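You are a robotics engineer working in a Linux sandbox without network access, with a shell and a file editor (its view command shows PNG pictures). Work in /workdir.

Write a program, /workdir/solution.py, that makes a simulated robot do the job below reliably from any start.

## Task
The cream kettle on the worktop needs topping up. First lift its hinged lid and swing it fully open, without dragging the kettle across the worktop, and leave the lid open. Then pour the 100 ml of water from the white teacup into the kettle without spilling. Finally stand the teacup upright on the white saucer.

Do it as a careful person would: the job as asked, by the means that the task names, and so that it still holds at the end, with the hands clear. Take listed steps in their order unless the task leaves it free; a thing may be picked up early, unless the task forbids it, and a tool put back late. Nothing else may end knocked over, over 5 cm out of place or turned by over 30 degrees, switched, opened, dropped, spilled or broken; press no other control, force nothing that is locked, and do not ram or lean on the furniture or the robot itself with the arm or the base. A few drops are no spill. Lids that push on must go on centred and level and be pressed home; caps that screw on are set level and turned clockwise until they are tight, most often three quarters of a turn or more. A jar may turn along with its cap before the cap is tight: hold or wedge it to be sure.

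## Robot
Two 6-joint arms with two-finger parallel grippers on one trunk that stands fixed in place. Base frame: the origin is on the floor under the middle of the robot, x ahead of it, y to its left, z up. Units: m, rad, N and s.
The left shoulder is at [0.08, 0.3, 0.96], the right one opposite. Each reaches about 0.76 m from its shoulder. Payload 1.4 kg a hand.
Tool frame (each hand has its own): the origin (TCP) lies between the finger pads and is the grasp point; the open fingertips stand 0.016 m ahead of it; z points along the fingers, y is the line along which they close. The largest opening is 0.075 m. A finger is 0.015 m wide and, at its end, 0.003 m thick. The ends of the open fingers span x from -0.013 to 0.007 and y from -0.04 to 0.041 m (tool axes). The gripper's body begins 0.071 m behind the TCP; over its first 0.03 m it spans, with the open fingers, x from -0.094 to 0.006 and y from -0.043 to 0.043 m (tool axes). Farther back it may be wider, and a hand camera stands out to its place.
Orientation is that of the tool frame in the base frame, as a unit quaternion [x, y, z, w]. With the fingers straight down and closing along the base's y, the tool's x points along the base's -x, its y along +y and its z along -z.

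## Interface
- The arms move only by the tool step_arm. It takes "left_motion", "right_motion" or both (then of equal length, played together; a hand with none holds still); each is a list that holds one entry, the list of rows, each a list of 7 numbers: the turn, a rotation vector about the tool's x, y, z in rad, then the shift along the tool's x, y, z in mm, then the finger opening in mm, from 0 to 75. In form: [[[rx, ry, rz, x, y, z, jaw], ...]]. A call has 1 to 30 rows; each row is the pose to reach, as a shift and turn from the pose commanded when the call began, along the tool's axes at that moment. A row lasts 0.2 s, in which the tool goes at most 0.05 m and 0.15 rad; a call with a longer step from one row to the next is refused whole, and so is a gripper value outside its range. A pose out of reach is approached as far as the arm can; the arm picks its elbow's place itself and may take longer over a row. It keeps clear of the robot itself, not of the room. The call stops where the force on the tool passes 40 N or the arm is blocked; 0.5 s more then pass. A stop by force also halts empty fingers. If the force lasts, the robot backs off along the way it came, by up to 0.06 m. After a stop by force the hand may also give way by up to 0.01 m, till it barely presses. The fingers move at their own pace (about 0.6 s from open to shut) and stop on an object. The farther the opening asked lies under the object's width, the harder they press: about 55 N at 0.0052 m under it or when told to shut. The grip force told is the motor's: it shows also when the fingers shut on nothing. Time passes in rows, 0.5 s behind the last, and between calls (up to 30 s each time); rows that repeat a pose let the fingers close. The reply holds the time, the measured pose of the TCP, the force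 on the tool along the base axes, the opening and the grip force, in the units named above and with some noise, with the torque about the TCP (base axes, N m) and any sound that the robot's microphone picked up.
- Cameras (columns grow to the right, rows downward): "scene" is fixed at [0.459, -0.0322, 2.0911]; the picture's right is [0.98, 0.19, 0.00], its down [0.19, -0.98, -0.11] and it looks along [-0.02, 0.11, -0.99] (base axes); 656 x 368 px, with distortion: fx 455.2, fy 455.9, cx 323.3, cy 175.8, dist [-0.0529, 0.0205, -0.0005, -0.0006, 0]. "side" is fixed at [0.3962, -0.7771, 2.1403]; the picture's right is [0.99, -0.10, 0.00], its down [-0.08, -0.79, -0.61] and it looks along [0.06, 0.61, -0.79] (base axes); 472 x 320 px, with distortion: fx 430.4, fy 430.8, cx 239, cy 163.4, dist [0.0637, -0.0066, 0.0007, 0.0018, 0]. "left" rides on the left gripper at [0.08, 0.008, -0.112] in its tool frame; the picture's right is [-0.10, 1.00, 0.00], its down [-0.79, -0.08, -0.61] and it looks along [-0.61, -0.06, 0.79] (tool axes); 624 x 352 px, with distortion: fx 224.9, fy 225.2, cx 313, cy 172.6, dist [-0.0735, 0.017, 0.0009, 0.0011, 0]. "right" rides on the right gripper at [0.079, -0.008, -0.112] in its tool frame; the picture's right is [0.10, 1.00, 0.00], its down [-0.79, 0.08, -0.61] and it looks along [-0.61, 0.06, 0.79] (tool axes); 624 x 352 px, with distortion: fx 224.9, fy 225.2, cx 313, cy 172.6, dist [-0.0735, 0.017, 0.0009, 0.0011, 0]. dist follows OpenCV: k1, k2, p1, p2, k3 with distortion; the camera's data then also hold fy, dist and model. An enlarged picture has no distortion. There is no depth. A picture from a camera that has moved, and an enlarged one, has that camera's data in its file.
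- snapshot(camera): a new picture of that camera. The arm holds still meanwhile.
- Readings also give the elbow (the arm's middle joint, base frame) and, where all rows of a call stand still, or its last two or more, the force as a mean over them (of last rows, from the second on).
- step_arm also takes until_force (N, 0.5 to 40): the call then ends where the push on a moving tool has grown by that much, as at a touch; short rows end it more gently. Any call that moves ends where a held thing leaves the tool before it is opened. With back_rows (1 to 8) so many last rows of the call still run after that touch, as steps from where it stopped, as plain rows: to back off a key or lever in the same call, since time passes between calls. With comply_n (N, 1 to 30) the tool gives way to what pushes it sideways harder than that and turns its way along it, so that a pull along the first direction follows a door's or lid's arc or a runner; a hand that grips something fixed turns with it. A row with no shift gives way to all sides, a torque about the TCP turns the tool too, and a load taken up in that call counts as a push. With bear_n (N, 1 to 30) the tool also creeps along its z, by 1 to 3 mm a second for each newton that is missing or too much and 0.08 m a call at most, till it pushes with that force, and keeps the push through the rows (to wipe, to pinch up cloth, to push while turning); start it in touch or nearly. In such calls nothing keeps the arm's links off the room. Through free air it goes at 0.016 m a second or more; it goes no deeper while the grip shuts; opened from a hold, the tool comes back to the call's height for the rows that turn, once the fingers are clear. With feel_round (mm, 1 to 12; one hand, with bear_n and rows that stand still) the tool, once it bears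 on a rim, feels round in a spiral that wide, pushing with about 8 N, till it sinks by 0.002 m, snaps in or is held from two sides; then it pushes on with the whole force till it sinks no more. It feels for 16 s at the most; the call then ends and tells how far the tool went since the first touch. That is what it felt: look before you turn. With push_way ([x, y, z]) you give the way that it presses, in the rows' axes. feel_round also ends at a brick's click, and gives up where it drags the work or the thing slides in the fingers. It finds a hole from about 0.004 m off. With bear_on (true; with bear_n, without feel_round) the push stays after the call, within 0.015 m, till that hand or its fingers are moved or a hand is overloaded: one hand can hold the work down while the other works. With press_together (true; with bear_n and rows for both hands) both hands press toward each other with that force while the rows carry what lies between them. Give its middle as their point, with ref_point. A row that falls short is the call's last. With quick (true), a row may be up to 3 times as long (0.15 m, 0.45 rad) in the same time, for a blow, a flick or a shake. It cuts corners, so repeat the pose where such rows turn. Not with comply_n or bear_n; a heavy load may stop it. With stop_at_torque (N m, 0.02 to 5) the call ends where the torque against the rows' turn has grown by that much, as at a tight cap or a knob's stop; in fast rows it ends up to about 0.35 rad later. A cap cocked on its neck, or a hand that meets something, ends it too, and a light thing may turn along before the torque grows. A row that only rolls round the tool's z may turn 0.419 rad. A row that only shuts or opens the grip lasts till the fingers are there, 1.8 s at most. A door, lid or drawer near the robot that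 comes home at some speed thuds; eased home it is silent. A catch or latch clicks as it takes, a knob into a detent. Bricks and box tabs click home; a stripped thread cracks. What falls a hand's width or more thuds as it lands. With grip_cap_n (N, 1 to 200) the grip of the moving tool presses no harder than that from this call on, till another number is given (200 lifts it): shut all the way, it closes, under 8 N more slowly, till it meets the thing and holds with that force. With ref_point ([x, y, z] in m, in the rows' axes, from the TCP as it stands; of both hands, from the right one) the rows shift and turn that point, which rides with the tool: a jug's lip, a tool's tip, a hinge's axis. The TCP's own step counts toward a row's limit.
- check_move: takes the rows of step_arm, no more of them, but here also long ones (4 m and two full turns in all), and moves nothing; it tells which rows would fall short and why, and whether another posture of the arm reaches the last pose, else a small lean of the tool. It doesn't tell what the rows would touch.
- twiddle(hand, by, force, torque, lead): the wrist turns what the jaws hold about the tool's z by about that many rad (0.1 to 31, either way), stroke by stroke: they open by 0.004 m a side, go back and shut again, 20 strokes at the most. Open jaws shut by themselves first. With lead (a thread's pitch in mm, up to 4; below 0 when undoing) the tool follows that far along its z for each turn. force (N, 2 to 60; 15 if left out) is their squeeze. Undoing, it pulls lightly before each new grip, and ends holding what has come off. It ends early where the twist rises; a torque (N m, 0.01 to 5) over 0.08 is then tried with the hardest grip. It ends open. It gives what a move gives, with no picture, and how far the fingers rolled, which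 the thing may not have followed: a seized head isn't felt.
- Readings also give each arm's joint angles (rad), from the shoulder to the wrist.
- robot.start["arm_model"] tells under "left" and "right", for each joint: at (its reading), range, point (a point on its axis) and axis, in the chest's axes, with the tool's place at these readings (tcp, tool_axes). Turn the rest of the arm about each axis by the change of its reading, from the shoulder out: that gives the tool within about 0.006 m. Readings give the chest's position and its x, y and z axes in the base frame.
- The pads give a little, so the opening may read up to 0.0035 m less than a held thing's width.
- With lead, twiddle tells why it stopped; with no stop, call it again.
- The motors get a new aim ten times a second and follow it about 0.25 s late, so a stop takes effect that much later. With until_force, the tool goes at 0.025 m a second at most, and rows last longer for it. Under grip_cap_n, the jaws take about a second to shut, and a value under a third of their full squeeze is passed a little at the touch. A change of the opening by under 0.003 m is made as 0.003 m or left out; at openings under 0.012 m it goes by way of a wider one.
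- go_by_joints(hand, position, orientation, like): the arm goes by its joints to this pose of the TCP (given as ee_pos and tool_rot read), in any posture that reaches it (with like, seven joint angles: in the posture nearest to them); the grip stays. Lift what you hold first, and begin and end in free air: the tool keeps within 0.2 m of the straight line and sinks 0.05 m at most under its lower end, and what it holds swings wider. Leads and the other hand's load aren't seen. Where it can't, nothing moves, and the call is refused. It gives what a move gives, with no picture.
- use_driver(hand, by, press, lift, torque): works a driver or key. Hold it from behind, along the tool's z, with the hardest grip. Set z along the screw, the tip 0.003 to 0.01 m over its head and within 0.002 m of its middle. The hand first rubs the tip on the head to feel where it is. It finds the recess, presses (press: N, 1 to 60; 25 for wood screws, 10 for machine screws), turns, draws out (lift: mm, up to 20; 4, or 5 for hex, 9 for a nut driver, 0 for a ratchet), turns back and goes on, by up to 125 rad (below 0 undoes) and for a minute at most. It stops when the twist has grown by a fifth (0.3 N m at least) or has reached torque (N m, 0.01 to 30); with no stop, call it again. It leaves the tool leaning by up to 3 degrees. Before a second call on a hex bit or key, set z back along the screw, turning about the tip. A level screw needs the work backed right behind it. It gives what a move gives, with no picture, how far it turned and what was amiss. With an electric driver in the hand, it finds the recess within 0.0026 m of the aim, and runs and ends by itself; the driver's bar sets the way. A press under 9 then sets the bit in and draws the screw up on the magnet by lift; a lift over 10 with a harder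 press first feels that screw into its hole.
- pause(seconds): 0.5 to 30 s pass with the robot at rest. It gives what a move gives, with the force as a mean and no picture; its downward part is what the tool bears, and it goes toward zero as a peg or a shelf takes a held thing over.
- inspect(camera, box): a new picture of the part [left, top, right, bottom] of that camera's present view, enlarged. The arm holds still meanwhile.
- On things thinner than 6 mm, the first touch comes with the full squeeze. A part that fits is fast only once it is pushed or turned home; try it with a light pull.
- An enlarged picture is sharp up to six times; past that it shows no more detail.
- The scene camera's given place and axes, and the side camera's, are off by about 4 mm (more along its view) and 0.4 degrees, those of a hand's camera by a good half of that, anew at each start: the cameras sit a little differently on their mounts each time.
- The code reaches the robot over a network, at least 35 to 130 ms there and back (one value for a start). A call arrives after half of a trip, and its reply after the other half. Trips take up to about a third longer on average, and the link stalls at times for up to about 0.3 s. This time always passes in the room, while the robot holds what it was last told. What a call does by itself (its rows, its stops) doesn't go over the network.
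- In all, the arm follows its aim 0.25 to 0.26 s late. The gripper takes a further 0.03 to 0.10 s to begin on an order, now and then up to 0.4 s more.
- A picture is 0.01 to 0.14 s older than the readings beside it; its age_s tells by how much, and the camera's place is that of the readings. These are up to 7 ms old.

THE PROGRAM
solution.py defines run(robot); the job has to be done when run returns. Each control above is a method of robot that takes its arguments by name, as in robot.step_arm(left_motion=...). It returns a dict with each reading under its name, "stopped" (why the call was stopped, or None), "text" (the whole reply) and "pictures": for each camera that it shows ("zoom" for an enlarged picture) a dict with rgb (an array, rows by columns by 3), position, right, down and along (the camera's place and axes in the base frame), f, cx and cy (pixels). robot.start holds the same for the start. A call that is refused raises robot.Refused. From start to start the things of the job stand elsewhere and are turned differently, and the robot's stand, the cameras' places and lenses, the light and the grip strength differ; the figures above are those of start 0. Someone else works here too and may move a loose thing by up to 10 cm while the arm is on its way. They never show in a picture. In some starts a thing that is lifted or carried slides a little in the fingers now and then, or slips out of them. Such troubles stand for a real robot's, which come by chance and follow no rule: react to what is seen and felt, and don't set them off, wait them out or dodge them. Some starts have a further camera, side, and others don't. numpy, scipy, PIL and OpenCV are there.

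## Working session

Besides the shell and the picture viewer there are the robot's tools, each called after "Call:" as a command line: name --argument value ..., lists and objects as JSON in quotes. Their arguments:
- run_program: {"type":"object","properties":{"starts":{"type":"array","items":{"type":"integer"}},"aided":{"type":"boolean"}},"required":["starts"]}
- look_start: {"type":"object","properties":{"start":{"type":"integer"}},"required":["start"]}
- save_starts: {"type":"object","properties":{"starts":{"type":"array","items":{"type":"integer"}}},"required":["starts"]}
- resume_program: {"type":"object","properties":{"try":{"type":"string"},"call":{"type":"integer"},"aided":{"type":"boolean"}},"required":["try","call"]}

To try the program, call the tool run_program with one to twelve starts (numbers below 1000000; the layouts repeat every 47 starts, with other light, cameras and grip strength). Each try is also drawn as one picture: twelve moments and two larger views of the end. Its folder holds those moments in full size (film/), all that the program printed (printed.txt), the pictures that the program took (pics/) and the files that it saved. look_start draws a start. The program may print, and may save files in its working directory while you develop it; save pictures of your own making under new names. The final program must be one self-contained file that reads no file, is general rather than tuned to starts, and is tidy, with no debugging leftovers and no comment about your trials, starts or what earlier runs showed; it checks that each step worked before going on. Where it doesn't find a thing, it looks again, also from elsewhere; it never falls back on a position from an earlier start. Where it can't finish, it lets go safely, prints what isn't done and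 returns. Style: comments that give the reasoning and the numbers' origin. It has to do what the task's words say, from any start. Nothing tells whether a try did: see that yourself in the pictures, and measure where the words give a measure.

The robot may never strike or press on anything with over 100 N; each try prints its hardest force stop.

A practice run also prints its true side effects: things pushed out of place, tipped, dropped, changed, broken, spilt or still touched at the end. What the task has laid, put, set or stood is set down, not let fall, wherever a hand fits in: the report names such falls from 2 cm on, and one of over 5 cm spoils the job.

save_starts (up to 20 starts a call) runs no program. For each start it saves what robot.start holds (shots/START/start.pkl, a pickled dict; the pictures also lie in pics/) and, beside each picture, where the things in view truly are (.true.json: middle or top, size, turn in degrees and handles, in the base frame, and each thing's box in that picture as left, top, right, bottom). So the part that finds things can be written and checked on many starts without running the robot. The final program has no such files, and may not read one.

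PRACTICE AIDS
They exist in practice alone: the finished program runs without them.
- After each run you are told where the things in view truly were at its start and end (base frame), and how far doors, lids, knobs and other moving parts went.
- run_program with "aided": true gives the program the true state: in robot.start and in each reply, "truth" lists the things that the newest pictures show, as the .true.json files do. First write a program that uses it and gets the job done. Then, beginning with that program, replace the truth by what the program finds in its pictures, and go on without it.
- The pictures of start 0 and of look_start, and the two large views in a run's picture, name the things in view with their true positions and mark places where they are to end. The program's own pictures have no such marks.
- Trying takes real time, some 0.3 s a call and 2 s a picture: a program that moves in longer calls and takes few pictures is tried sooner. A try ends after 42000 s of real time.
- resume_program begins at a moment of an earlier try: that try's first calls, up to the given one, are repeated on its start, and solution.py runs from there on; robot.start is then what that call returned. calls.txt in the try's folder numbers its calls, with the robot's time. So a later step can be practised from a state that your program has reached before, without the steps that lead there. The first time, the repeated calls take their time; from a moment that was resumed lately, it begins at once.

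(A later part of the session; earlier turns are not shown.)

```bash
cd /workdir && cat src/f_scout.py dev/exlib.py dev/trace.py dev/spy.py dev/state.py dev/ex.py tr.sh resume.py
```

```text
# ---------------------------------------------------------------------------- finding and reaching

WORK_AREA = (0.33, -0.58), (0.84, 0.56)     # the part of the worktop that the arms can serve
HEIGHT = {"kettle": 0.2, "cup": CUP_TOP, "saucer": SAUCER_TOP}
EXTENT = {"kettle": 0.17, "cup": 0.09, "saucer": 0.11}
# Least share of a thing's outline that has to lie on edges; white on white shows weaker ones.
SUPPORT = {"kettle": 0.42, "lid": 0.4, "cup": 0.3, "saucer": 0.3}
LEAST_OUTLINE = 60      # pixels


class Scout(Rig):
    """Finds the things, keeps checking on them, and brings a hand to them."""

    def __init__(self, robot):
        super().__init__(robot)
        self.edge = None
        self.way_out = dict.fromkeys(SIDE)      # opening, shift and force that free a hand from its work

    def room(self, hand):
        return Room(self.sight, hand, self.edge, self.joints(other(hand)), self.jaw[other(hand)])

    # ---- looking

    def accept(self, picture, thing, others=()):
        """Take a picture into the estimate if it shows thing where that is believed to be. Gives None
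        if too little of it is in view to tell. The other things help where they fit, too."""
        things = [thing] + [t for t in others if t != thing]
        while True:
            mean, cov, support = self.sight.fit(picture, things)
            misfits = [t for t in things[1:] if support[t][1] >= LEAST_OUTLINE and support[t][0] < SUPPORT[t]]
            share, length = support[thing]
            if not misfits and (share >= SUPPORT[thing] or len(things) == 1):
                break
            things = [t for t in things if t not in misfits] if misfits else [thing]
        if length < LEAST_OUTLINE:
            return None
        if share >= SUPPORT[thing]:
            self.sight.mean, self.sight.cov = mean, cov
        return share >= SUPPORT[thing]

    def close_ups(self, thing):
        for camera in self.fixed_cameras:
            picture = self.close_up(camera, self.sight.pose(thing)[:3, 3] + HEIGHT[thing] / 2 * Z, EXTENT[thing])
            if picture:
                yield picture

    def confirm(self, thing, fresh=False):
        """Whether the fixed cameras' enlarged pictures show a standing thing where it is believed to be."""
        seen = False
        for picture in self.close_ups(thing):
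            if fresh and not seen:
                # The cup's handle is too small to make out in a whole picture.
                spot = self.sight.pose(thing)[:2, 3]
                pose = self.sight.search(picture, thing, spot - 0.02, spot + 0.02, count=1)[0][1]
                self.sight.put(thing, pose, six(0.008, 0, 0, 0.1))
            verdict = self.accept(picture, thing)
            if verdict is False and not seen:
                return False
            seen = seen or bool(verdict)
        return seen

    def overviews(self):
        """Whole pictures: of the fixed cameras, then of each free hand from over the worktop's front."""
        for camera in self.fixed_cameras * 2:
            yield self.snapshot(camera)
        for hand, side in SIDE.items():
            if hand != self.sight.holder:
                for azimuth in (0.3, -0.6):
                    self.follow(hand, np.linspace(self.joints(hand), self.readings(hand, frame(
                        aim(azimuth * side, 1.1, 0), [0.3, 0.33 * side, 1.24])), 20))
                    picture = self.snapshot(hand)
                    self.follow(hand, np.linspace(self.joints(hand), PARK[hand], 20))
                    yield picture

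    def find(self, thing, full=False):
        """Make sure where a standing thing is, and search for it if it isn't where it was."""
        if thing in self.sight.base:
            self.sight.loosen(thing, six(0.002, 0, 0, 0.03))
            if self.confirm(thing):
                return
        for picture in self.overviews():
            for _, pose in self.sight.search(picture, thing, *WORK_AREA, full=full):
                self.sight.put(thing, pose, six(0.03 if picture.camera in SIDE else 0.01, 0, 0, 0.1))
                if self.confirm(thing, fresh=True) or (picture.camera in SIDE and self.accept(picture, thing)):
                    return
        raise Setback("the %s wasn't found" % thing)

    def watch(self, hand, thing, needed=True):
        """Correct the estimate by the hand's own view of the thing that it is coming to."""
        self.sight.loosen(thing, six(0.0015, 0, 0, 0.02))
        verdict = self.accept(self.snapshot(hand), thing, self.sight.base)
        if verdict is False or (needed and not verdict):
            raise Setback("the %s isn't where it was" % thing)

    # ---- moving

    def route(self, hand, goal):
        """Joint path to a tool pose, with the cup if the hand holds it."""
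        if self.sight.holder == hand:
            held = self.sight.pose("cup")
            path = cup_route(self.room(hand), held, self.tool(hand) @ held, goal @ held)
        else:
            path = free_route(self.room(hand), self.joints(hand), self.readings(hand, goal), self.jaw[hand])
        if path is None:
            raise Setback("the %s arm found no free way" % hand)
        return path

    def travel(self, hand, goal, look):
        """Go to the pose that goal() gives, with a look from a hand's breadth away and one on arrival."""
        # Water sloshes little at 0.1 m/s.
        pace = (0.1, 0.35) if self.sight.holder == hand else (0.18, 0.6)
        for short in (0.22, 0.09):
            path = self.route(hand, goal())
            far = np.flatnonzero(gap(self.sight.arm(hand, path)[0], goal())[0] > short)
            if len(far) > 3:
                self.follow(hand, path[:far[-1] + 1], *pace)
                look(False)
        self.follow(hand, self.route(hand, goal()), 0.08, 0.35)
        look(True)
        self.settle(hand, goal(), within=0.004)

    def reach(self, hand, thing, start, goal, jaw):
        """Bring the hand by way of start to goal, both in the thing's frame."""
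        self.set_jaw(hand, jaw)
        self.travel(hand, lambda: self.sight.pose(thing) @ start, lambda needed: self.watch(hand, thing, needed))
        self.way_out[hand] = (jaw, self.sight.pose(thing)[:3, :3] @ (start - goal)[:3, 3], None)
        for pose in between(start, goal, 8)[[2, 5]]:
            self.settle(hand, self.sight.pose(thing) @ pose, within=0.003, tries=2)
            self.watch(hand, thing)
        self.settle(hand, self.sight.pose(thing) @ goal, tries=5)
        if gap(self.tool(hand), self.sight.pose(thing) @ goal)[0] > 0.006:
            raise Setback("the %s hand didn't get to the %s" % (hand, thing))

    def leave(self, hand):
        """Let go, and back off the way that the hand came."""
        if self.way_out[hand]:
            (jaw, way, force), self.way_out[hand] = self.way_out[hand], None
            if force is not None:
                self.lean(hand, force)
            self.set_jaw(hand, jaw)
            self.settle(hand, shift(way) @ self.tool(hand), within=0.01, tries=2)

    def park(self, hand):
        self.leave(hand)
        if np.abs(self.joints(hand) - PARK[hand]).max() > 0.25:
            self.follow(hand, self.route(hand, self.sight.arm(hand, PARK[hand])[0]))

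    # ---- getting started

    def survey(self):
        """Clear the cameras' view, find everything, and let each hand learn its errors from the kettle."""
        if self.edge is None:
            for hand in SIDE:
                if self.tool(hand)[2, 3] < WORKTOP + 0.09:
                    self.glide(hand, shift([-0.02, 0, 0.1]) @ self.tool(hand), speed=0.15)
                self.follow(hand, np.linspace(self.joints(hand), PARK[hand], 20))
        for thing in ("kettle", "saucer", "cup"):
            self.find(thing, full=thing == "cup")
        edges = (self.sight.front_edge(self.snapshot(camera)) for camera in self.fixed_cameras)
        self.edge = next((edge for edge in edges if edge is not None), None)
        if self.edge is None:
            raise Setback("the worktop's edge wasn't found")
        for hand, side in SIDE.items():
            # From two sides, and twice as far off as an uncorrected hand may be wrong.
            for axes, place in ((aim(-0.5 * side, 0.8, -0.6 * side), [-0.16, 0.1 * side, 0.29]),
                                (aim(-0.5 * side, 0.6, 0), [-0.2, 0.22 * side, 0.21])):
                self.follow(hand, self.route(hand, frame(axes, self.sight.pose("kettle")[:3, 3] + place)))
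                self.watch(hand, "kettle")
            self.park(hand)

def truth(job):
    r=job.note(job.robot.snapshot(camera='scene')); T={t['name']:t for t in r['truth']}
    l,k=T.get('kettle lid',{}),T.get('kettle',{})
    return 'lid %s piv %s tilt %s yaw %s'%(l.get('now'),l.get('pivot'),k.get('tilt'),k.get('yaw'))
def status(job,tag,T0):
    K=job.sight.pose('kettle')[:3,:3]
    print(tag,*['%s d%s F%s'%(h[0],np.round(1000*K.T@(job.tool(h)-T0[h])[:3,3]).astype(int),np.round(K.T@job.reading[h+'_contact_force']).astype(int)) for h in SIDE],'w%.0f'%(1000*max(job.width(h) for h in SIDE)),truth(job))
def wrench_lead(job,hand,f,t=np.zeros(3),q=None,at=None):
    q = job.joints(hand) if q is None else q
    tool, nudged = forward(hand, q)[0], forward(hand, q + 1e-6 * np.eye(6))[0]
    slopes = np.c_[nudged[:, :3, 3] - tool[:3, 3], to_vector(nudged[:, :3, :3] @ tool[:3, :3].T)] / 1e-6
    if at is not None: t=t+np.cross(tool[:3,:3]@at,f)
    return slopes @ np.r_[f, t] / JOINT_STIFFNESS
def pulses(job,hand,way,pre,forces,extra=4.0,at=FINGERTIP,twist=0.55,quick=False,htorque=0.0):
    o=other(hand); K=job.sight.pose('kettle')[:3,:3]; T0={h:job.tool(h) for h in SIDE}
    q0={h:job.joints(h) for h in SIDE}
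    up=wrench_lead(job,hand,Z,at=KNOB_IN_HAND); tw=wrench_lead(job,hand,0*Z,twist*K[:,1]); dn=wrench_lead(job,o,K@way,htorque*K[:,1],at=at)
    print('leads',up,tw,dn,q0)
    now={hand:0*up,o:pre*dn}; tw0=tw
    for F in forces:
        D=max(F+extra,8)
        tw=tw0*(1+to_vector(job.tool(hand)[:3,:3]@T0[hand][:3,:3].T)@K[:,1]*10/twist*np.array([0,0,0,0,0,1]))
        keys=[(now[hand],now[o]),(3*up+tw,D*dn),(F*up+tw,D*dn),None,None,None,(3*up+tw,D*dn),(3*up+tw,6*dn)]
        rows={hand:[],o:[]}; last=keys[0]
        for i,k in enumerate(keys[1:]):
            k=k or last
            n=1
            for h,a,b in zip((hand,o),last,k):
                d,an=gap(forward(h,q0[h]+a)[0],forward(h,q0[h]+b)[0]); m=3 if quick and i==5 else 1; n=max(n,int(max(d/0.045,an/0.135)/m)+1)
            for h,a,b in zip((hand,o),last,k): rows[h]+=list(np.linspace(a,b,n+1)[1:])
            last=k
        try: job.send({h:(forward(h,q0[h]+np.array(rows[h]))[0],forward(h,q0[h]+now[h])[0]) for h in SIDE},**({'quick':True} if quick else {}))
        except Setback as e: print(e); status(job,F,T0); return
        now={hand:last[0],o:last[1]}
        print('%.1f'%np.degrees(to_vector(job.tool(hand)[:3,:3]@T0[hand][:3,:3].T)@K[:,1]),end=' '); status(job,'%.1f'%F,T0)
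        if job.tool(hand)[2,3]-T0[hand][2,3]>0.0055: break
    job.send({h:(forward(h,q0[h]+np.linspace(now[h],now[h]*(h==o),4))[0],forward(h,q0[h]+now[h])[0]) for h in SIDE}); status(job,'relax',T0)


import pickle,time
np.set_printoptions(precision=3,suppress=True,linewidth=170)
LOG=[]; TR=open('trace.txt','w'); CALLS=[0]; DEPTH=[0]
def say(*a): print('%3d'%CALLS[0],' '*DEPTH[0],*a,file=TR,flush=True)
STATES={}; JOB=[None]; LASTS=[None]
def keep_state():
    j=JOB[0]
    if j is None: return
    S=j.sight; d={k:v for k,v in j.__dict__.items() if k not in('robot','reading','sight','grip')}
    d['grip']=j.grip and [i for i,g in enumerate(CUP_GRIPS) if g is j.grip][0]
    b=pickle.dumps((d,(S.mean,S.cov,S.base,S.holder,S.seen_at)))
    if b!=LASTS[0]: STATES[CALLS[0]]=LASTS[0]=b
_init=Job.__init__
def _i(self,robot): _init(self,robot); JOB[0]=self
Job.__init__=_i
class Counting:
    def __init__(s,r): s.r=r; s.start=r.start; s.Refused=r.Refused
    def __getattr__(s,n):
        def f(**k):
            keep_state(); out=getattr(s.r,n)(**k); CALLS[0]+=1; s.last=out
            ex=[l for l in out['text'].split('\n') if l and not l.startswith(('left_','right_','chest','stopped: None','time','taken')) and 'joints allow' not in l] if n in('step_arm','pause') else []
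            if ex: say('   !',ex)
            return out
        return f
_wrap=Rig.wrap
def _w(self,camera,data):
    P=_wrap(self,camera,data); P.idx=-1
    if not any(data is d for d in self.robot.start['pictures'].values()):
        P.idx=len(LOG); S=self.sight
        d=dict(data); d['rgb']=cv2.imencode('.png',np.asarray(data['rgb'],np.uint8))[1]
        LOG.append(dict(cam=camera,pic=d,tag='',truth=self.robot.last.get('truth'),joints=P.joints,jaws=P.jaws,state=(S.mean.copy(),S.cov.astype(np.float64),dict(S.base),S.holder,dict(S.seen_at))))
        P.truth=LOG[-1]['truth']
    return P
Rig.wrap=_w
_fit=Sight.fit
def _f(self,P,things):
    r=_fit(self,P,things); ex=''
    T={t['name']:t for t in getattr(P,'truth',None) or []}
    if 'kettle lid' in T and 'kettle' in things: ex+=' LID %s %s'%(T['kettle lid']['now'],T['kettle lid']['pivot'])
    if 'teacup' in T and 'cup' in things:
        C=self.frames(P.joints,r[0])['cup']; ex+=' CUP err %s tilt %.0f/%s'%(np.round(1000*((C@[.013,0,.031,1])[:3]-T['teacup']['centre'])),np.degrees(np.arccos(min(C[2,2],1))),T['teacup']['tilt'])
    say('fit',P.idx,P.camera,' '.join('%s %.2f/%d'%(k,*v) for k,v in r[2].items())+ex); return r
Sight.fit=_f
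def traced(cls,name,after=None):
    f=getattr(cls,name)
    def g(self,*a,**k):
        say(name,*[x for x in a if isinstance(x,str)]); DEPTH[0]+=1
        try:
            r=f(self,*a,**k)
            if after: say('=',after(self,r,*a))
            return r
        except Exception as e: say('RAISED',repr(e)); raise
        finally: DEPTH[0]-=1
    setattr(cls,name,g)
def _p(T): return '%s %.0f'%(T[:3,3],np.degrees(np.arctan2(T[1,0],T[0,0])))
traced(Scout,'find',lambda s,r,t:_p(s.sight.pose(t)))
traced(Scout,'reach',lambda s,r,h,t,a,g,j:np.round(1000*(inverse(s.sight.pose(t))@s.tool(h)-g)[:3,3],1))
traced(Job,'steady',lambda s,r,h,*a:((inverse(s.sight.pose('kettle'))@s.tool(h)@np.r_[FINGERTIP,1])[:3],s.width(h)))
traced(Job,'take_cup',lambda s,r,p:(p.picks[0],s.width(s.sight.holder),s.sight.mean[s.sight.slot['cup']]))
traced(Job,'put_cup',lambda s,r,p:_p(s.cup()))
traced(Job,'lid_is_open',lambda s,r:r)
traced(Job,'swing',lambda s,r,h,p,a,b,m:np.degrees(m()))
for n in ('survey','open_lid','unlatch','push_lid','pour','tip_cup','serve','lower_and_release','clear_hands','give_up'): traced(Job,n)
_ck=Job.check_knob
def _c(s,h):
    say('knob w',s.width(h),'angle %.1f'%np.degrees(s.knob_angle(h)),(inverse(s.sight.pose('kettle'))@s.tool(h))[:3,3],(inverse(s.sight.pose('kettle'))@s.tool(other(h)))[:3,3])
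    if 'truth' in s.robot.start and SPY: s.robot.snapshot(camera='scene'); T={t['name']:t for t in s.robot.last['truth']}; say('   true',[(T[n].get('now'),T[n].get('pivot'),T[n].get('tilt'),T[n].get('yaw')) for n in ('kettle lid','kettle') if n in T])
< truncated lines 279-296 >
...21zbwF7diyTs8/dWQXoGu8YOvlpskeH6AS/q+/NFc3NC53Dl6JY25Jxw5f5QOSZzy2ih6RIvue82NylrQwlVfdWd33HxMQS6942M6FnK7/miviJ2i9KS78d5O7S6hxx/1klDXvwT/OfzT8P/Cvwr/JfyD8L/BvwX/Efwz8H/Av4BzCP44+M/g74J/Cv4k+H/gr4F/Bf4Q+C/gb4B/gP45+r/oX6L/hv4R+h//8vf/yz8jf4r8H/JXyL8gf4D9L/Zv2H9g/oz5H+YvuP/i/oHvP7x/8fzD+Zt0SrRwYtpwTaeC1x2qO+rZ9MyXSUYTHlJ28jCv/Ngatr/++WztsH6aTWaLLT38+2iaSE0SUzJ+RX+PHBWMLfzMq2MHGX7Y2sr2aVrv/k4v5uc3x/zlPpEkszhmqk9sHUtEDb9Wl9zKqrFzBh4eV8wBC2s7ooVZvOH+DOlR5aVstP5ijdHihxyZG6bz42AldcgNspiv2cRKt4P0amg96X89ayYy9AJpFH8d4bkuhd1/993+KiyWsu9tORZm7czdx6fvnNVxiLTDDJZV2p6kFeO/Xov8yuQ5coKy0k4B+xm3rLMMH8EddnFLDWI+CUym79+3Y2AnO2XpP7u1NP2f/xz+afh/4V+F/xL+Qfjf4N+C/wj+Gfg/cA7Bvwd/HPxn8HfBPwV/Evw/8NfAvwJ/CPwX8DfAP0D/HP1f9C/Rf0P/CP0P5O+Rf0b+FPk/5K+Qf0H+APtf7N+w/8D8GfM/zF9w/8X9A99/eP/i+Yfztz/6VUic1wTNptgFMc8+TCjKE1ERjQ4R0Xwg8iOrdGcZS2s90rh4tIEzD43zLq/8y7bOfp1V1a/YadqLhKeqj1mxc5+O2ohGjpg6t/Xshwc0YdnZErWIYmpJ3tp+sOgrF0jfEYvbcplnnd1tFza5hgvl4/S/NdSzSpbq79F+9zltr73FdqUD5FZ+Ws3BJZt3WGaerB5yjoxnnsg2FEmgUh6o5fcjn9a6l7yMOR7HA4dNlmuIT6e7m/U7S67s5VaNM2Klpl9ZPXzbl565HzlB4qKPfIcWJ3gbDp4+bxKrGVcGBdBzoXVxX7OF9IyjVq7Nt36VwqHjRrQ3D01j+M/hn4b/F/5V+C/hH4T/Df4t+I/gn8E5hH8B/Hvwx8F/Bn8X/FPwJ8H/A38N/Cvwh8B/AX8D/AP0z9H/Rf8S/Tf0j9D/QP4e+WfkT5H/Q/4K+RfkD7D/xf4N+w/MnzH/w/wF91/cP/D9h/cvnn84fy256UnN45drLvaZuvyXwfyikVJvtsh5faby0m0552rbqEbYNPHehsesKyb7WM6qk/pufCE/4PBIzV8tF5y/CO/T8uZ6W+GmLm5Oa1cVXmvkjz4zGo6nKRbZRTo/2xafxjUO/m/izWuo9WjS3knriqnVMzg9oy2H1bKvVIiYNJNSb7qyfX4ad9/WerV8UimvuuRpahHkwvIlOUP9x9zkYIeW6Rp9WrhddapHd8QFztec2DRS4Q41KXa3aYv3kP2Nfvs/Pn5Nnl7W2wbJLyGLI2pdVv6lwvVv6zUX3VIlV589zeXvuklh7dCXf3S9ubvxwJLJmsWUOVahNjhqNsN/Dv80/L/wr8J/Cf8g/G/wb8F/hHMI/wf8C+Dfgz8O/jP4u+Cfgj8J/h/4a+BfgT8E/gv4G+AfoH+O/i/6l+i/oX+E/gfy98g/I3+K/B/yV8i/IH+A/S/2b9h/YP6M+R/mL7j/4v6B7z+8f/H8w/mzstW9OnfEfM1PhRrPY9f+951bHjb3ZvQb7jox0TFqY3/NPYPsnuVk1bO91Pj90oOliryUFVx+BlfT3tbTRcGdXZQmL2VomHCFvrgZnhwR9pYvBM57eVG5glpL0/oIlY/wnsh3wy+bPqBhm2t3jhlQSemHDfu8yXzGw5V6XTX/FnOL9oJ+M9LKyKtpS4nSrEhWnbH/j9avrexmLfl17tBbfLK+seVHVBVZKehcnnAgmR0zM60vtVey8YcBqrd23SHq8Rl5uG0aF8iLbxWb8FIYeig64tOAP4JDMyeJ9ro3srNvt05i+CrSd/u6yHRtBHdltgZlG6myY4d+8BSTi0L4z+Gfhv8X/lX4L+EfhP8N/i2cQ/hn4P+A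fwH8e/DHwX8Gfxf8U/Anwf8Dfw38K/CHwH8BfwP8A/TP0f9F/xL9N/SP0P9A/h75Z+RPkf9D/gr5F+QPsP/F/g37D8yfMf/D/AX3X9w/8P2H9y+efzh/UzLn6te0DtW0tTIOHjaml2b+Djj6eZOQbEPfX7XZ/4gnzr37ZvS2elbVDN9y6L///2G/Mi0+XPehD6KiM5+01fKjfoNMTPI+8izvwav23b7Mef6fzqck5PBK2fYeFekSzsvxHf6q4x7HyMgE0azz1CKWN3W69kM+Nt3RVeL4Sn6aemSAdf9kqmgv/bDJOZn/qM0Z+cc/nVs8hi05ffUtSel53ahc2Ub9PaWypsXUsL4Rv8/+dYFmtG2w/9RvAa0K3u1vJy1LfqanPo5boECHvn891+P0ghS9mg5yfQB1v+rOzeg6whIz1lxQNlagMdZ2t3rCHwp/xuzseN59WQj/OfzT8P/Cvwr/JfyD8L/hHMJ/BP8M/B/wL4B/D/44+M/g74J/Cv4k+H/gr4F/Bf4Q+C/gb4B/gP45+r/oX6L/hv4R+h/I3yP/jPwp8n/IXyH/gvwB9r/Yv2H/gfkz5n+Yv+D+i/sHvv/w/sXzD+dvk8/yLleVIZrbPcx7FAxr6dyEfp3f5FvYz9mo08yogYsNz++x6Epme5Prb8OMs3mfyc2YTW41/PfsLFnWbuFPYptW3fvvvvWlJk4md3oej/Gu+/3b9jYrDJzaZ7L/I57wuEz/57tbVFX17WzZmBZ++cLEvy3sAM+NsIoaaxpL9kW6L/duSeVLkoJF8Qnl5FCp6G3z4w01Jf/ql1H+gZUetFZfO/OavrcEfojzraJ23RyREj1ZXrLi4w55RVmKOOVUu9NrMi/uHLXivt97qhM3lj2dcpVkn794kylTw7qNa0QfdolTW6NU0peHaYKYlLkW0stOCV2tDjQoxZYT/OfwT8P/C/8q/JfwD+Icwr8F/xH8M/B/wL8A/j344+A/g78L/in4k+D/gb8G/hX4Q+C/gL8B/gH65+j/on+J/hv6R+h/IH+P/DPyp8j/IX+F/AvyB9j/Yv+G/Qfmz5j/Yf6C+y/uH/j+w/sXzz+cv8V/KybOa+6lGPsUH82n2TyCrzenBjzn9CVi1+uTa6k7cp2WZkY1mWxb+SU4+DbnzUtZe0yrhksdht6LTs4nfZ9l7SbLwlmYMbR5ydWj9HK7uoNGqh2l5R7zMn9fzO3HApaa/YrljhnjMzfXJdKRrikpYifD2GGC2L5vny7zgw3d3+0X7+T7k/1PDT2uQV3Gq23PyV9kx7kDfP7cKiJFKu8Y5tNCgyc3SfO6L4Klqbaa0hOmkNxHtb+5QilaMn/M98qeR1wVd9U5Je8xSZQYjHyUnEEJs/+svak0g0T030hu6LktLFZIas5bWyGwEleX8dUqZasbv5JW78pn+M/hn4b/F/5V+C9xDuF/g38L/iP4Z+D/gH8B/Hvwx8F/Bn8X/FPwJ8H/+z/+2v/nX4E/BP4L+BvgH6B/jv4v+pfov6F/hP4H8vfIPyN/ivwf8lfIvyB/gP0v9m/Yf2D+jPkf5i+4/+L+ge8/vH/x/MP5czT5oNZ33BdS1r8xy39ANUkoXt3urnKK7gvuHh2Q94jnyi09sFwmly2P1vorXaql1MrBVjaqkVRcaxvwsWogdTva+Vf1zaKPDZsvPB13lcJGN+Y2ul1j8nO89XRiMdXsbxy7vd9Fzq2bqr7fXvW/+55kdk//SH5k2ZDo6ZvGv7SPKDxZmETleiZmS0/l06G/+6/rvbrNFSa3aq3jo8gjJVlWecdkShadqb/RQ5m3fBhiPLJ5FLk3Ouz9MvY2v9J69EY5w5b8r5Z+mHszjH9V3Ox/dpYaDRtcar9y5kmhxPCOl91bG4TFi8beHdaZShIXq2vEyjJp2hWRkXsrfP75z+Gfhv8X/lWcQ/gH4X+Dfwv+I/hn4P+AfwH8e/DHwX8Gfxf8U/Anwf8Dfw38K/CHwH8BfwP8A/TP0f9F/xL9N/SP0P9A/h75Z+RPkf9D/gr5F+QPsP/F/g37D8yfMf/D/AX3X9w/8P2H9y+efzh/fy7dnD088xcZvHY+Pk67mmaHT/w9dt9Dvnl92559Fx/SivSjLn/Fmmjxzr0DMqxTeZTdRaUfjlGUv8i1oiljHq/5M+F6Vnsq18++7z+9K4OKK523WvdN5DE2Lyc9f3Seh/25tsDNI41PbVGtGhd8lHb730iInlbCk4KfFV7qyeab/uoKL7/uZaVRYdl302/Sr+C9KTpTCin648RJO7dIsF1k4awR4d3C66c/Zl/W7hZknlidfvhjDN16PCbkaNxifnDX6mSFZSgF2Wjs712uQAbLqnsfqucJZuumzbrpWiqcOyA30/fScVbbverHRItw7m/vbJE0xYp/e/85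YfZ85D//OfzT8P/iHMJ/Cf8g/G/wb8F/BP8M/B/wL4B/D/44+M/g74J/Cv4k+H/gr4F/Bf4Q+C/gb4B/gP45+r/oX6L/hv4R+h/I3yP/jPwp8n/IXyH/gvwB9r/Yv2H/gfkz5n+Yv+D+i/sHvv/w/sXzD+evyPTaN5WHT8ltjcwvHcohbfcUkQW1OSTtYNJgsK+AjZ7vc/c4G0Qr9iboFF6J4jFG56LupwRyZ8q37/Yh0WSSef7P8MsZvCg1oi4zNIHkV5qbf680oavpx/tY2mdS5MOpt1z2XSeL9UqmiS/OcO+s8InNp8+y/ZVPr2suxfDYlYuHKAbGsNxzxWeXg27yd9o+aodQhD5fDwn67fdAkD55zPkfX3oF5hqL9wfsvsP9P3eWnZ8aRNOGPx21hA6RmYq0b8CQbmHHQos9lUmRwoBPRbJNjy4IBr+aFLOs4wRLH5PUsS8/xYZRennXlEJIYe8Mm+ezPwiqM4cKHB8/++c/h38a5xD+Vfgv4R+E/w3+LfiP/vln/uf/gH8B/Hvwx8F/Bn8X/FPwJ8H/A38N/Cvwh8B/AX8D/AP0z9H/Rf8S/Tf0j9D/QP4e+WfkT5H/Q/4K+RfkD7D/xf4N+w/MnzH/w/wF91/cP/D9h/cvnn84f35ld9Ovl7ZQWHTKWonxUVR4MjzZP6eRT3w9tShi+1ky+ys38VbgXv4ad+uSi0wCj/5bfnuxURKPnTOt54eTE8kXxE8xfhjPAX1FZjRH5HJH1b0B4X9D2flzpVzopaMc4n/ZcOSnsyT9tmH5VK9sthDsVFUcc5FGPG2c0G2ZxoqCkROvRV6jnqNxuRfcXgny5VUOSkh+ER4XGbX78d8uYfcbFbcr0rH8yC+hU0dxP42tV7o1d6ANv7rx8e5VBWnal6qTtPBNrLDflBmnLr/PEWYOTLu7uj2cshULlz44EU42ckvE1rd708UpnWXdm+XYKzosYJZ+leBwjaThBoc3QvjPcQ7h/4V/Ff5L+Afhf4N/C/4j+Gfg/4B/Afx78MfBfwZ/F/xT8CfB/wN/Dfwr8IfAfwF/A/wD9M/R/0X/Ev039I/Q/0D+Hvln5E+R/0P+CvkX5A+w/8X+DfsPzJ8x/8P8Bfdf3D/w/Yf3L55/OH9bfFw8TmQ9p/s1OZ6vXz2mp5f0di0PS+DeYRv7ik7PJrnLwx8HK+fTi33ltrdcLtObKclrxZXO0JSTBgv9PvvzNHUxu0OXd9M4h70yK44kUde6W87iecwbByvWRa67yCdP9fVXsI/mtmWrV44oO8vFz/a7rfEr5bcpQ2wGmN8iq43nLZPmOQr3ff/U7+e84fz97XDKPDiMuHlV3ap9j+ncRq/gVikPlmrr6yY5Lpj9byj83BokQWYCp342b84KX5U5xA2cmi98NC1x3rUblyhbOVCYZ32R8mWXGaxWDuKFuXet69/JsJXosRVVB8eS+s5ZIjbNQ+jmk8WtKzP/7xzCPw3/L/yr8F/CPwj/G/xb8B/BPwP/B/wL4N+DPw7+M/i74J+CPwn+H/hr4F+BPwT+C/gb4B+gf47+L/qX6L+hf4T+B/L3yD8jf4r8H/JXyL8gf4D9L/Zv2H9g/oz5H+YvuP/i/oHvP7x/8fzD+Rvqnm9zSmuG5lEbkeipEtnc5fJj4gz3Mi73jN813beGf5yy6JQd2sDDmvIsf8RK8XuXox3dNuf55nnhQnuHDB5UPvuC9uFoznENLtUafIW8lvsrXVwVwapnPhtKPahm/6lNKq/GFHPcrVeOLdYFfKdi0PVD+67Ro4VD5mhs+yl8MEf62M7odKH82al/jg0tE84MkV67aesjypigv2Jv5yq+f/KPXcy9Lf/do1b/3PKnSxCW6lFbvmylQDG2XKw2MFpYGHJtfmvODpKcfcn5/hsF7u13PGvXqg0cMOd7zCixV4ItPy9YF6k0CiIUTl/T3NQhqO70qM39s+3fOYT/HP5p+H/hX4X/Ev5B+N/g34L/CP4Z+D/gXwD/Hvxx8J/B3wX/FPxJ8P/AXwP/Cvwh8F/A3wD/AP1z9H/Rv0T/Df0j9D+Qv0f+GflT5P+Qv0L+BfkD7H+xf8P+A/NnzP8wf8H9F/cPfP/h/YvnH85femRyzfATTaS/7srT1SP9eHHNMFep9oM89pKGwyBbT7rT9nfAl3tnSRgbuPpP9XFK+FNpoVexi14sk/7l8NaaXvcMlnuxxZ+XnVYeMOKwDx39K+Fn4rCLokW00mKcHXmjzMF632ExJCnfZ1DA4Bx6FbJpmdeyTuGfpdOji+NahbM3p7oa5d0VZt1QdnB/nMb7pia+rXu/nLo9n48+KTqJ5ErnZI5/1Cls8flyZX5guGBFSdgV62mRggbdj1IThjhQZZlFV76HDQ3zjC8O/TyftG1Dc/V/ilD4nR86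d8Y2CnbO6NpeOfuqsOmGzMHtDzb8O4dmf/ZZXPhj8s9/Dv80/L/wr8J/Cf8g/G/wb8F/BP8M/B/wL4B/D/44+M/g74J/Cv4k+H/gr4F/Bf4Q+C/gb4B/gP45+r/oX6L/hv4R+h/I3yP/jPwp8n/IXyH/gvzBv/3v//Zv2H9g/oz5H+YvuP/i/oHvP7x/8fzD+RvbFWTwJa2BUvaLupVcyuMEd14eNTuPix4NST4zzYGbA6qNJ/537/gYr24e3mXEt0MrahbIOvArje3vrUzDKOFKxo+Yogt0L0DQWqtry88sXuh+rzZnc32HBrVJ/nzS8tee+3ZJdDK4N0FctR8b2GXL7hD/IXy2aKLBUoVHwpSjs5MDD6Zyv7mh87tUN/Pu4QFaB1TMSTJ1ZsvI/p3C0Jnn/mTcjRS8nHS5IWdEmKC15O7a6qYD1O5ZPs81xJUWX7cZO7bRnD+6B09Y/34wRfdb/nVA1FNB1+Hvb15fjBZWH9HfWf/6/7hzxdM/7xpywpnijNNPDtZwIPjP4Z+G/xf+Vfgv4R+E/w3+LfiP4J+B/wP+BfDvwR8H/xn8XfBPwZ8E/w/8NfCvwB8C/wX8DfAP0D9H/xf9S/Tf0D9C/wP5e+SfkT9F/g/5K+RfkD/A/hf7N+w/MH/G/A/zF9x/cf/A9x/ev3j+4fw53WvwM6p+RQVRSwUTlW9ys1GoyQF1W/q6SNi98nYGFzTM3d3x2o1rVOuYor1Z+kNL863Yk5Tf3HijrTqd5HqkayVVFrBBwrDDFVN2U/r9P1JD44I4WEN90ZzPl3jVJV3pEvu+vLH25eSlsiO4N2qNhM+hUuHKx5JFejcfkVqNQ1uV2XZmy61r1RLs6L3pt0PJGx4I5S+lGd2hs8I58z0u7W/0Fcz8evZ7qFsEzXYrzQucG0jFzffufgzS54/BA1SEuQNoTcnMTsctsYL0XO9vOy26hZuWnViweEHov3NYuky/MU09kMTNJq9/8laNnCLPJJns1v7nP4d/Gv5f+Ffhv4R/EP43+LfgP4J/Bv4P+BfAvwd/HPxn8HfBPwV/Evw/8NfAvwJ/CPwX8DfAP0D/HP1f9C/Rf0P/CP0P5O+Rf0b+FPk/5K+Qf0H+APtf7N+w/8D8GfM/zF9w/8X9A99/eP/i+Yfzt//1B/d55d106Um4VrXObnYIExftq1bKMf7B5z2nunN+Qp1FnymBnF905NKBMwdJPU1r+fgHSeSTmOQWe/kkr6pqKaSoQNY3KZzt13ODRJziQw1W/3cPX1CzY46vKEVbDRodkdAq1H5yN7d/fKNA/OF7K72NP3h6rO+7pp2uVJgu2ibltZ0lFbveJlo8F9ZKLnm69dQZgUtbX4WGi6EC2fTpJk9nBPPt55rHnlRu4a2ftac2b9lNIk3rpxhW9GftsZ6fd5heF2hErpIJ2flcuGJwxF1Rnf/rBWyJ8d16eqE9BwlnxO3RdOOjR6sVTvWzJc/oohKniAn//OfwT8P/C/8q/JfwD8L/Bv8W/Efwz8D/Af8C+Pfgj4P/DP4u+KfgT4L/B/4a+FfgD4H/Av4G+Afon6P/i/4l+m/oH6H/gfw98s/InyL/h/wV8i/IH2D/i/0b9h+YP2P+h/kL7r+4f+D779/793/PP5w/26xyvdiiX2S1X946qyGIgnYH6w9XUONZJQ3LlSuc6f6K31IXZoWQu/etj3dakni16Zaxz0Yd4KPJq1ecuOLB/leH1RnvPUjt8zMM78pc5V73H+9HmYnx+wtTh/brVyrcmVk7cLLKd8FO9eb5oqeeUPf3H49/x+9mp25L9xsBu6n33pDWv+6Fgr6X9CXur48WDpguUvjpdYQgOmbKq21342ndmrXTBU/CKN8jRk63YCH/vdyZMUhsEAVLDdDvTHgqHP3CJUtd77fQcn3sj1VOsf+ehzEdX8QGRISR8v3ONWEm1jxbb02zzNJ5NPNw2YHjR3fzmHDdNWYlBxj+c/in4f+FfxX+S/gH4X+Dfwv+o3/+mf/5P+BfAP8e/HHwn8HfBf8U/Enw/8BfA/8K/CHwX8DfAP8A/XP0f9G/RP8N/SP0P5C/R/4Z+VPk//7lr/6Xf0H+APtf7N+w//g3f/7f/A/zF9x/cf/A9x/ev3j+4fwpRIeqdq7toYkX61V6VXZxnuWv5EXeOzjl7PyugPX7OUNPzt30cTGNaM0RaMo409f9E2fkpLjS9JeH01sbrLhGP6jPEpGTbPFCUrxerlpg2Nr44H1jmGBD69L0Rs+HgiEjh4xu/HGG7b6siE/KMiEJi6xlB1ZsonE7KlbtGX9daNmTIgjfayUUJpT0fft4tyDp/JKhvqVbOPPi/CVvPJxYnNviRw/bTEdW9K9uFc8Q9Jcs1x0+95qwRetG8qGOYmGd1sqhklc2/3seqsv3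9M7r78hfc88KGnUM2ST77HNHhRUk6ftK+dfqIVQvLXZvzBs1GvRE76Tfe/t//nP4p+H/hX8V/kv4B+F/g38L/iP4Z+D/gH8B/Hvwx8F/Bn8X/FPwJ8H/A38N/Cvwh8B/AX8D/AP0z9H/Rf8S/Tf0j9D/QP4e+WfkT5H/Q/4K+RfkD7D/xf4N+w/MnzH/w/wF91/cP/D9h/cvnn84f0fS5rfPD79JT+7f8FPau56X2rsY+slo8eBe9atemdvpnUjYWunlB7jY8Ub8IG1PEqxYlnLtTBCfurJh96P6SG7a3TBx5PjHgo9dv5/IRT4UfB0cUlwVmCJUrS0tNPPfyv2WvH146oMmx8fZz04rXs+Go087Hk36Jky3Ta2dbOAltPyWbVT14LTAvE5+3sPGCWwSmNt8JkGFigZfWehuN4PT71Q/5agvAq1eUaUZVCW4veqv57fGEsHj9TqCtrzAf+dw+Aix5ulriQ4O+r1IcdgSLi499jvn+yr6dvbaiFfTl3CDsswnD7FFJCGI1OalprT6g7a3t/JGhv8c/mn4f+Ffhf8S/kH43+Dfgv8I/hn4P+BfAP8e/HHwn8HfBf8U/Enw/8BfA/8K/CHwX8DfAP8A/XP0f9G/RP8N/SP0P5C/R/4Z+VPk/5C/Qv4F+QPsf7F/w/4D82fM/zB/wf0X9w98/+H9i+cfzp+s22nNyBM3KSyp4OgFv/WsdDvazOy2D3mqJA4ISXKhjit/Kvfu9KSRvzwWTDQ7x6d7v/SKbzakEa+XPzKPbBcUL7DziNc0E1SuW1c0cMoTYczmgV9OvAtmrUua0rpjLUhszuQ7Vdl2LLnY9a+w+YGw/2eXNZ17Tgp3Zl1QeBoXJAgOMRjn8993bZXl7RQjUS+ql1x5YoCoJdU0vrjR1PNC+GFiRvz+ogaBRUFuypj8BGFoUMHbJeuN/72Xk0Z+GKmp6UaBMoqb1/TY89008cZX4zfSiTsycbX2mpxQ4SHaLlzHAw5+9O3f5s7yhYk2ciuJt3PInTf+Aob/HP5p+H/hX4X/Ev5B+N/g34L/CP4Z+D/gXwD/Hvxx8J/B3wX/FPxJ8P/AXwP/Cvwh8F/A3wD/AP1z9H/Rv0T/Df0j9D+Qv0f+GflT5P+Qv0L+BfkD7H+xf8P+A/NnzP8wf/l3//3f/QPff3j/4vmH8/fZ9+Zfc89KUm+t7rTPduX+R+NEP3ZbcqqjzOFMu4U8e69X5sYVx9gmp3Bs+JWLnLCl2nH750mkVKEk/1FUhrsFx3s0170X3u431Ugomsl7ajp/zwzcSHLiS60G587mF9L3V7+UlOHLKknWjy4mCp4dUFYfurBAsM/AgaKV9Skv18nI/toyFj8dPfCYgw19v3dnQH8vcV5dfObtp3OfBa0L4xNGzewRbO/y/nhH7di/52HOyZrxHsHL2VhN4WNV/Ug6cuJWofmnLeSnEzLLRnwDSWSlm2pOm0UaHt6PZnhvpPTFmRO+FJqwUsRakY/T3WiD2WTFT/U2BP85/NPw/8K/Cv8l/IPwv8G/Bf8R/DPwf8C/AP49+OPgP4O/C/4p+JPg//3jr/2PfwX+EPgv4G+Af4D+Ofq/6F+i/4b+EfofyN8j/4z8KfJ/yF8h/4L8Afa/2L9h/4H5M+Z/mL/g/ov7B77/8P7F8w/n72udj29hVQclChdMXPAwiuV6LIqasyJY7f3rWS4p4SS/rfSNtcp/z5/WuOqG3zXC0M5jJ9ZatQrP3Z4h+GpVJlgr/uzg5vt5VDFt42CHJCtWHj9qz4R3PwSB+VuEwxr/CML3+9/o/hIlrBw+ouZq+FHhtIGKjZn3BZQWEnzzp/Fosj802vXOWWNWCG4Zsa7Pd6H98GEXWs+9Fc7Q0RnXT/GO8EL27SsHrgf9O4exf3b0GZpuQD6XHAbH+i2ksyPnplqtUqMnUgc7fsSu5YBxHpfyNi3hZ5+rXXepaHOH6L40+U16pJtwP6h2ijXHDC7PGFCwga7EfJlp7rea4T+Hfxr+X/hX4b+EfxD+N/i34D+Cfwb+D/gXwL8Hfxz8Z/B3wT8FfxL8P/DXwL8Cfwj8F/A3wD9A/xz9X/Qv0X9D/wj9D+TvkX9G/hT5P+SvkH9B/gD7X+zfsP/A/BnzP8xfcP/F/QPff3j/4vmH83d+q0+8+oAu6v4RWNircpkltuXsMiw4TupmS1/OE4knySTHsm9zngg/XtCpXZXUKOwoWdb07MctYa5UkeL/26V3O+3mVKmx9gTn7guLy/V/o5+8ryer+KqH0R/badU2fbN+T9g7b8OGzmUZk/YeORN1QGZnsl253y8GyR3ZdiVX/shVT8ndp8Rx+XiGybe9kzS/vfnIeH9vxyx/qX13l9lmbcqu6RCphqfDfG4j1QKHArsIkzTelUpxdq3PX+v5rfTc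d2VtFLNYgPe+jSVCNeXKNvtKGgzfOD9I3RfxPH/FuonCdvvuPJ/XJpK3byHPirgjP1LtyhIcgg3TXfcpRbLYycokwu8/h90/Dbv/F3b/Kuz+S9j9g7D732D3b8HuP4LdPwO7/wN2/wLs/HvY+eOw859h5+/Czj+FnT8JO/8Pdv4a7Pwr2PlDsPNfYOdvwM4/gO0/h+3/he2/hO1/g+0/gu3/gK2/h61/hq0/ha3/g62/gq1/ga0/gM3/wubfYPMfsPFn2PgfbPwF1v+F9T9g7T9Y/Qsr/2Dpr/Sg7s0Xxz7ZTSmZklQ7RaOHLTu1pCQndUoGRwa3N0PrlAze9ilBUzS8Gb1ZvFnapmSIdjo3/A9xEebLf2cf/FLf/P2xy/awNPOoSmSd+8MHMPH9MHUw+YS6rD0lkzP2M2AFH+zlW18H7pB7a49dHqEO5NYetuLE0uTUIrwOhWlAN0KNrXGqc/cDe3SDYSxWkHTOdeo4lDm5tACvK39EOK25OeeUfT1DldEfn/dwWyHBeQ8mbg9TB5P3SxKIsNxyAYcrSHNlqR8o8llyUtNKsLiVrRXsUgNJljA+3U0v4SZ2OiY8vaD0356HSbtd7Oa5/ds+/71S8ZLR4QuIUjsI8T9rUWZ6Bj5TLbecKNs3/5I9RPc1+5DHS2cfUfhhD46knOP7C225ri8ueGgP9u6JbfvB7i2Z0jZFDwBHI88e'
CAMS={'scene': ({'position': [0.288, -0.3612, 2.0245], 'right': [0.9451, -0.3267, 0.0], 'down': [-0.3073, -0.889, -0.3395], 'along': [0.1109, 0.3208, -0.9406], 'f': 373.2, 'cx': 323.3, 'cy': 175.8, 'fy': 373.8, 'dist': [-0.0529, 0.0205, -0.0005, -0.0006, 0], 'model': 'radial', 'age_s': 0.123}, (368, 656, 3)), 'side': ({'position': [0.3967, 0.6509, 1.7549], 'right': [-0.9938, -0.1116, 0.0], 'down': [-0.0794, 0.7071, -0.7026], 'along': [0.0784, -0.6982, -0.7116], 'f': 329.5, 'cx': 239.0, 'cy': 163.4, 'fy': 329.8, 'dist': [0.0637, -0.0066, 0.0007, 0.0018, 0], 'model': 'radial', 'age_s': 0.12}, (320, 472, 3))}
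CALLS[0]=57
def revive(robot):
    d,s=pickle.loads(zlib.decompress(base64.b64decode(STATE)))
    robot.start=dict(robot.start); robot.start['pictures']={c:dict(j,rgb=np.full(sh,128,np.uint8)) for c,(j,sh) in CAMS.items()}
    job=Job(robot); S=job.sight; S.mean,S.cov,S.base,S.holder,S.seen_at=s
    job.__dict__.update(d)
    if job.grip is not None: job.grip=CUP_GRIPS[job.grip]
    return job

def experiment(robot):
    job=revive(robot); job.sight.reset('lid',1e-3,0.0)
    pulses(job,'right',np.array([0.17,0,-1]),4,9*1.1**np.arange(11),extra=0,twist=0.6)
#!/bin/sh
# usage: tr.sh run_dir [from] [to]
grep -v 'joints allow' runs/$1/trace.txt | sed -e 's/np\.float64//g; s/np\.int64//g; s/array//g; s/np\.True_/T/g; s/np\.False_/F/g' | awk -v a=${2:-0} -v b=${3:-99999} '$1>=a && $1<=b' | cut -c1-190
"""resume.py RUN CALL : writes dev/state.py with the job's state after that call."""
import sys,pickle,os,base64,zlib,json,numpy as np
run,call=sys.argv[1],int(sys.argv[2])
if os.path.exists(f'runs/{run}/states.pkl'):
    S=pickle.load(open(f'runs/{run}/states.pkl','rb')); b=S[max(k for k in S if k<=call)]
else:
    L=pickle.load(open(f'runs/{run}/log.pkl','rb')); b=pickle.dumps((eval(sys.argv[4]),L[int(sys.argv[3])]['state']))
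cams={}
for c in('scene','side'):
    f=f'runs/{run}/pics/000_{c}.json'
    if os.path.exists(f):
        import cv2
        cams[c]=(json.load(open(f)),cv2.imread(f[:-4]+'png').shape)
open('dev/state.py','w').write('''
import base64,zlib
STATE=%r
CAMS=%r
CALLS[0]=%d
def revive(robot):
    d,s=pickle.loads(zlib.decompress(base64.b64decode(STATE)))
    robot.start=dict(robot.start); robot.start['pictures']={c:dict(j,rgb=np.full(sh,128,np.uint8)) for c,(j,sh) in CAMS.items()}
    job=Job(robot); S=job.sight; S.mean,S.cov,S.base,S.holder,S.seen_at=s
    job.__dict__.update(d)
    if job.grip is not None: job.grip=CUP_GRIPS[job.grip]
    return job
'''%(base64.b64encode(zlib.compress(b)).decode(),cams,call))
```

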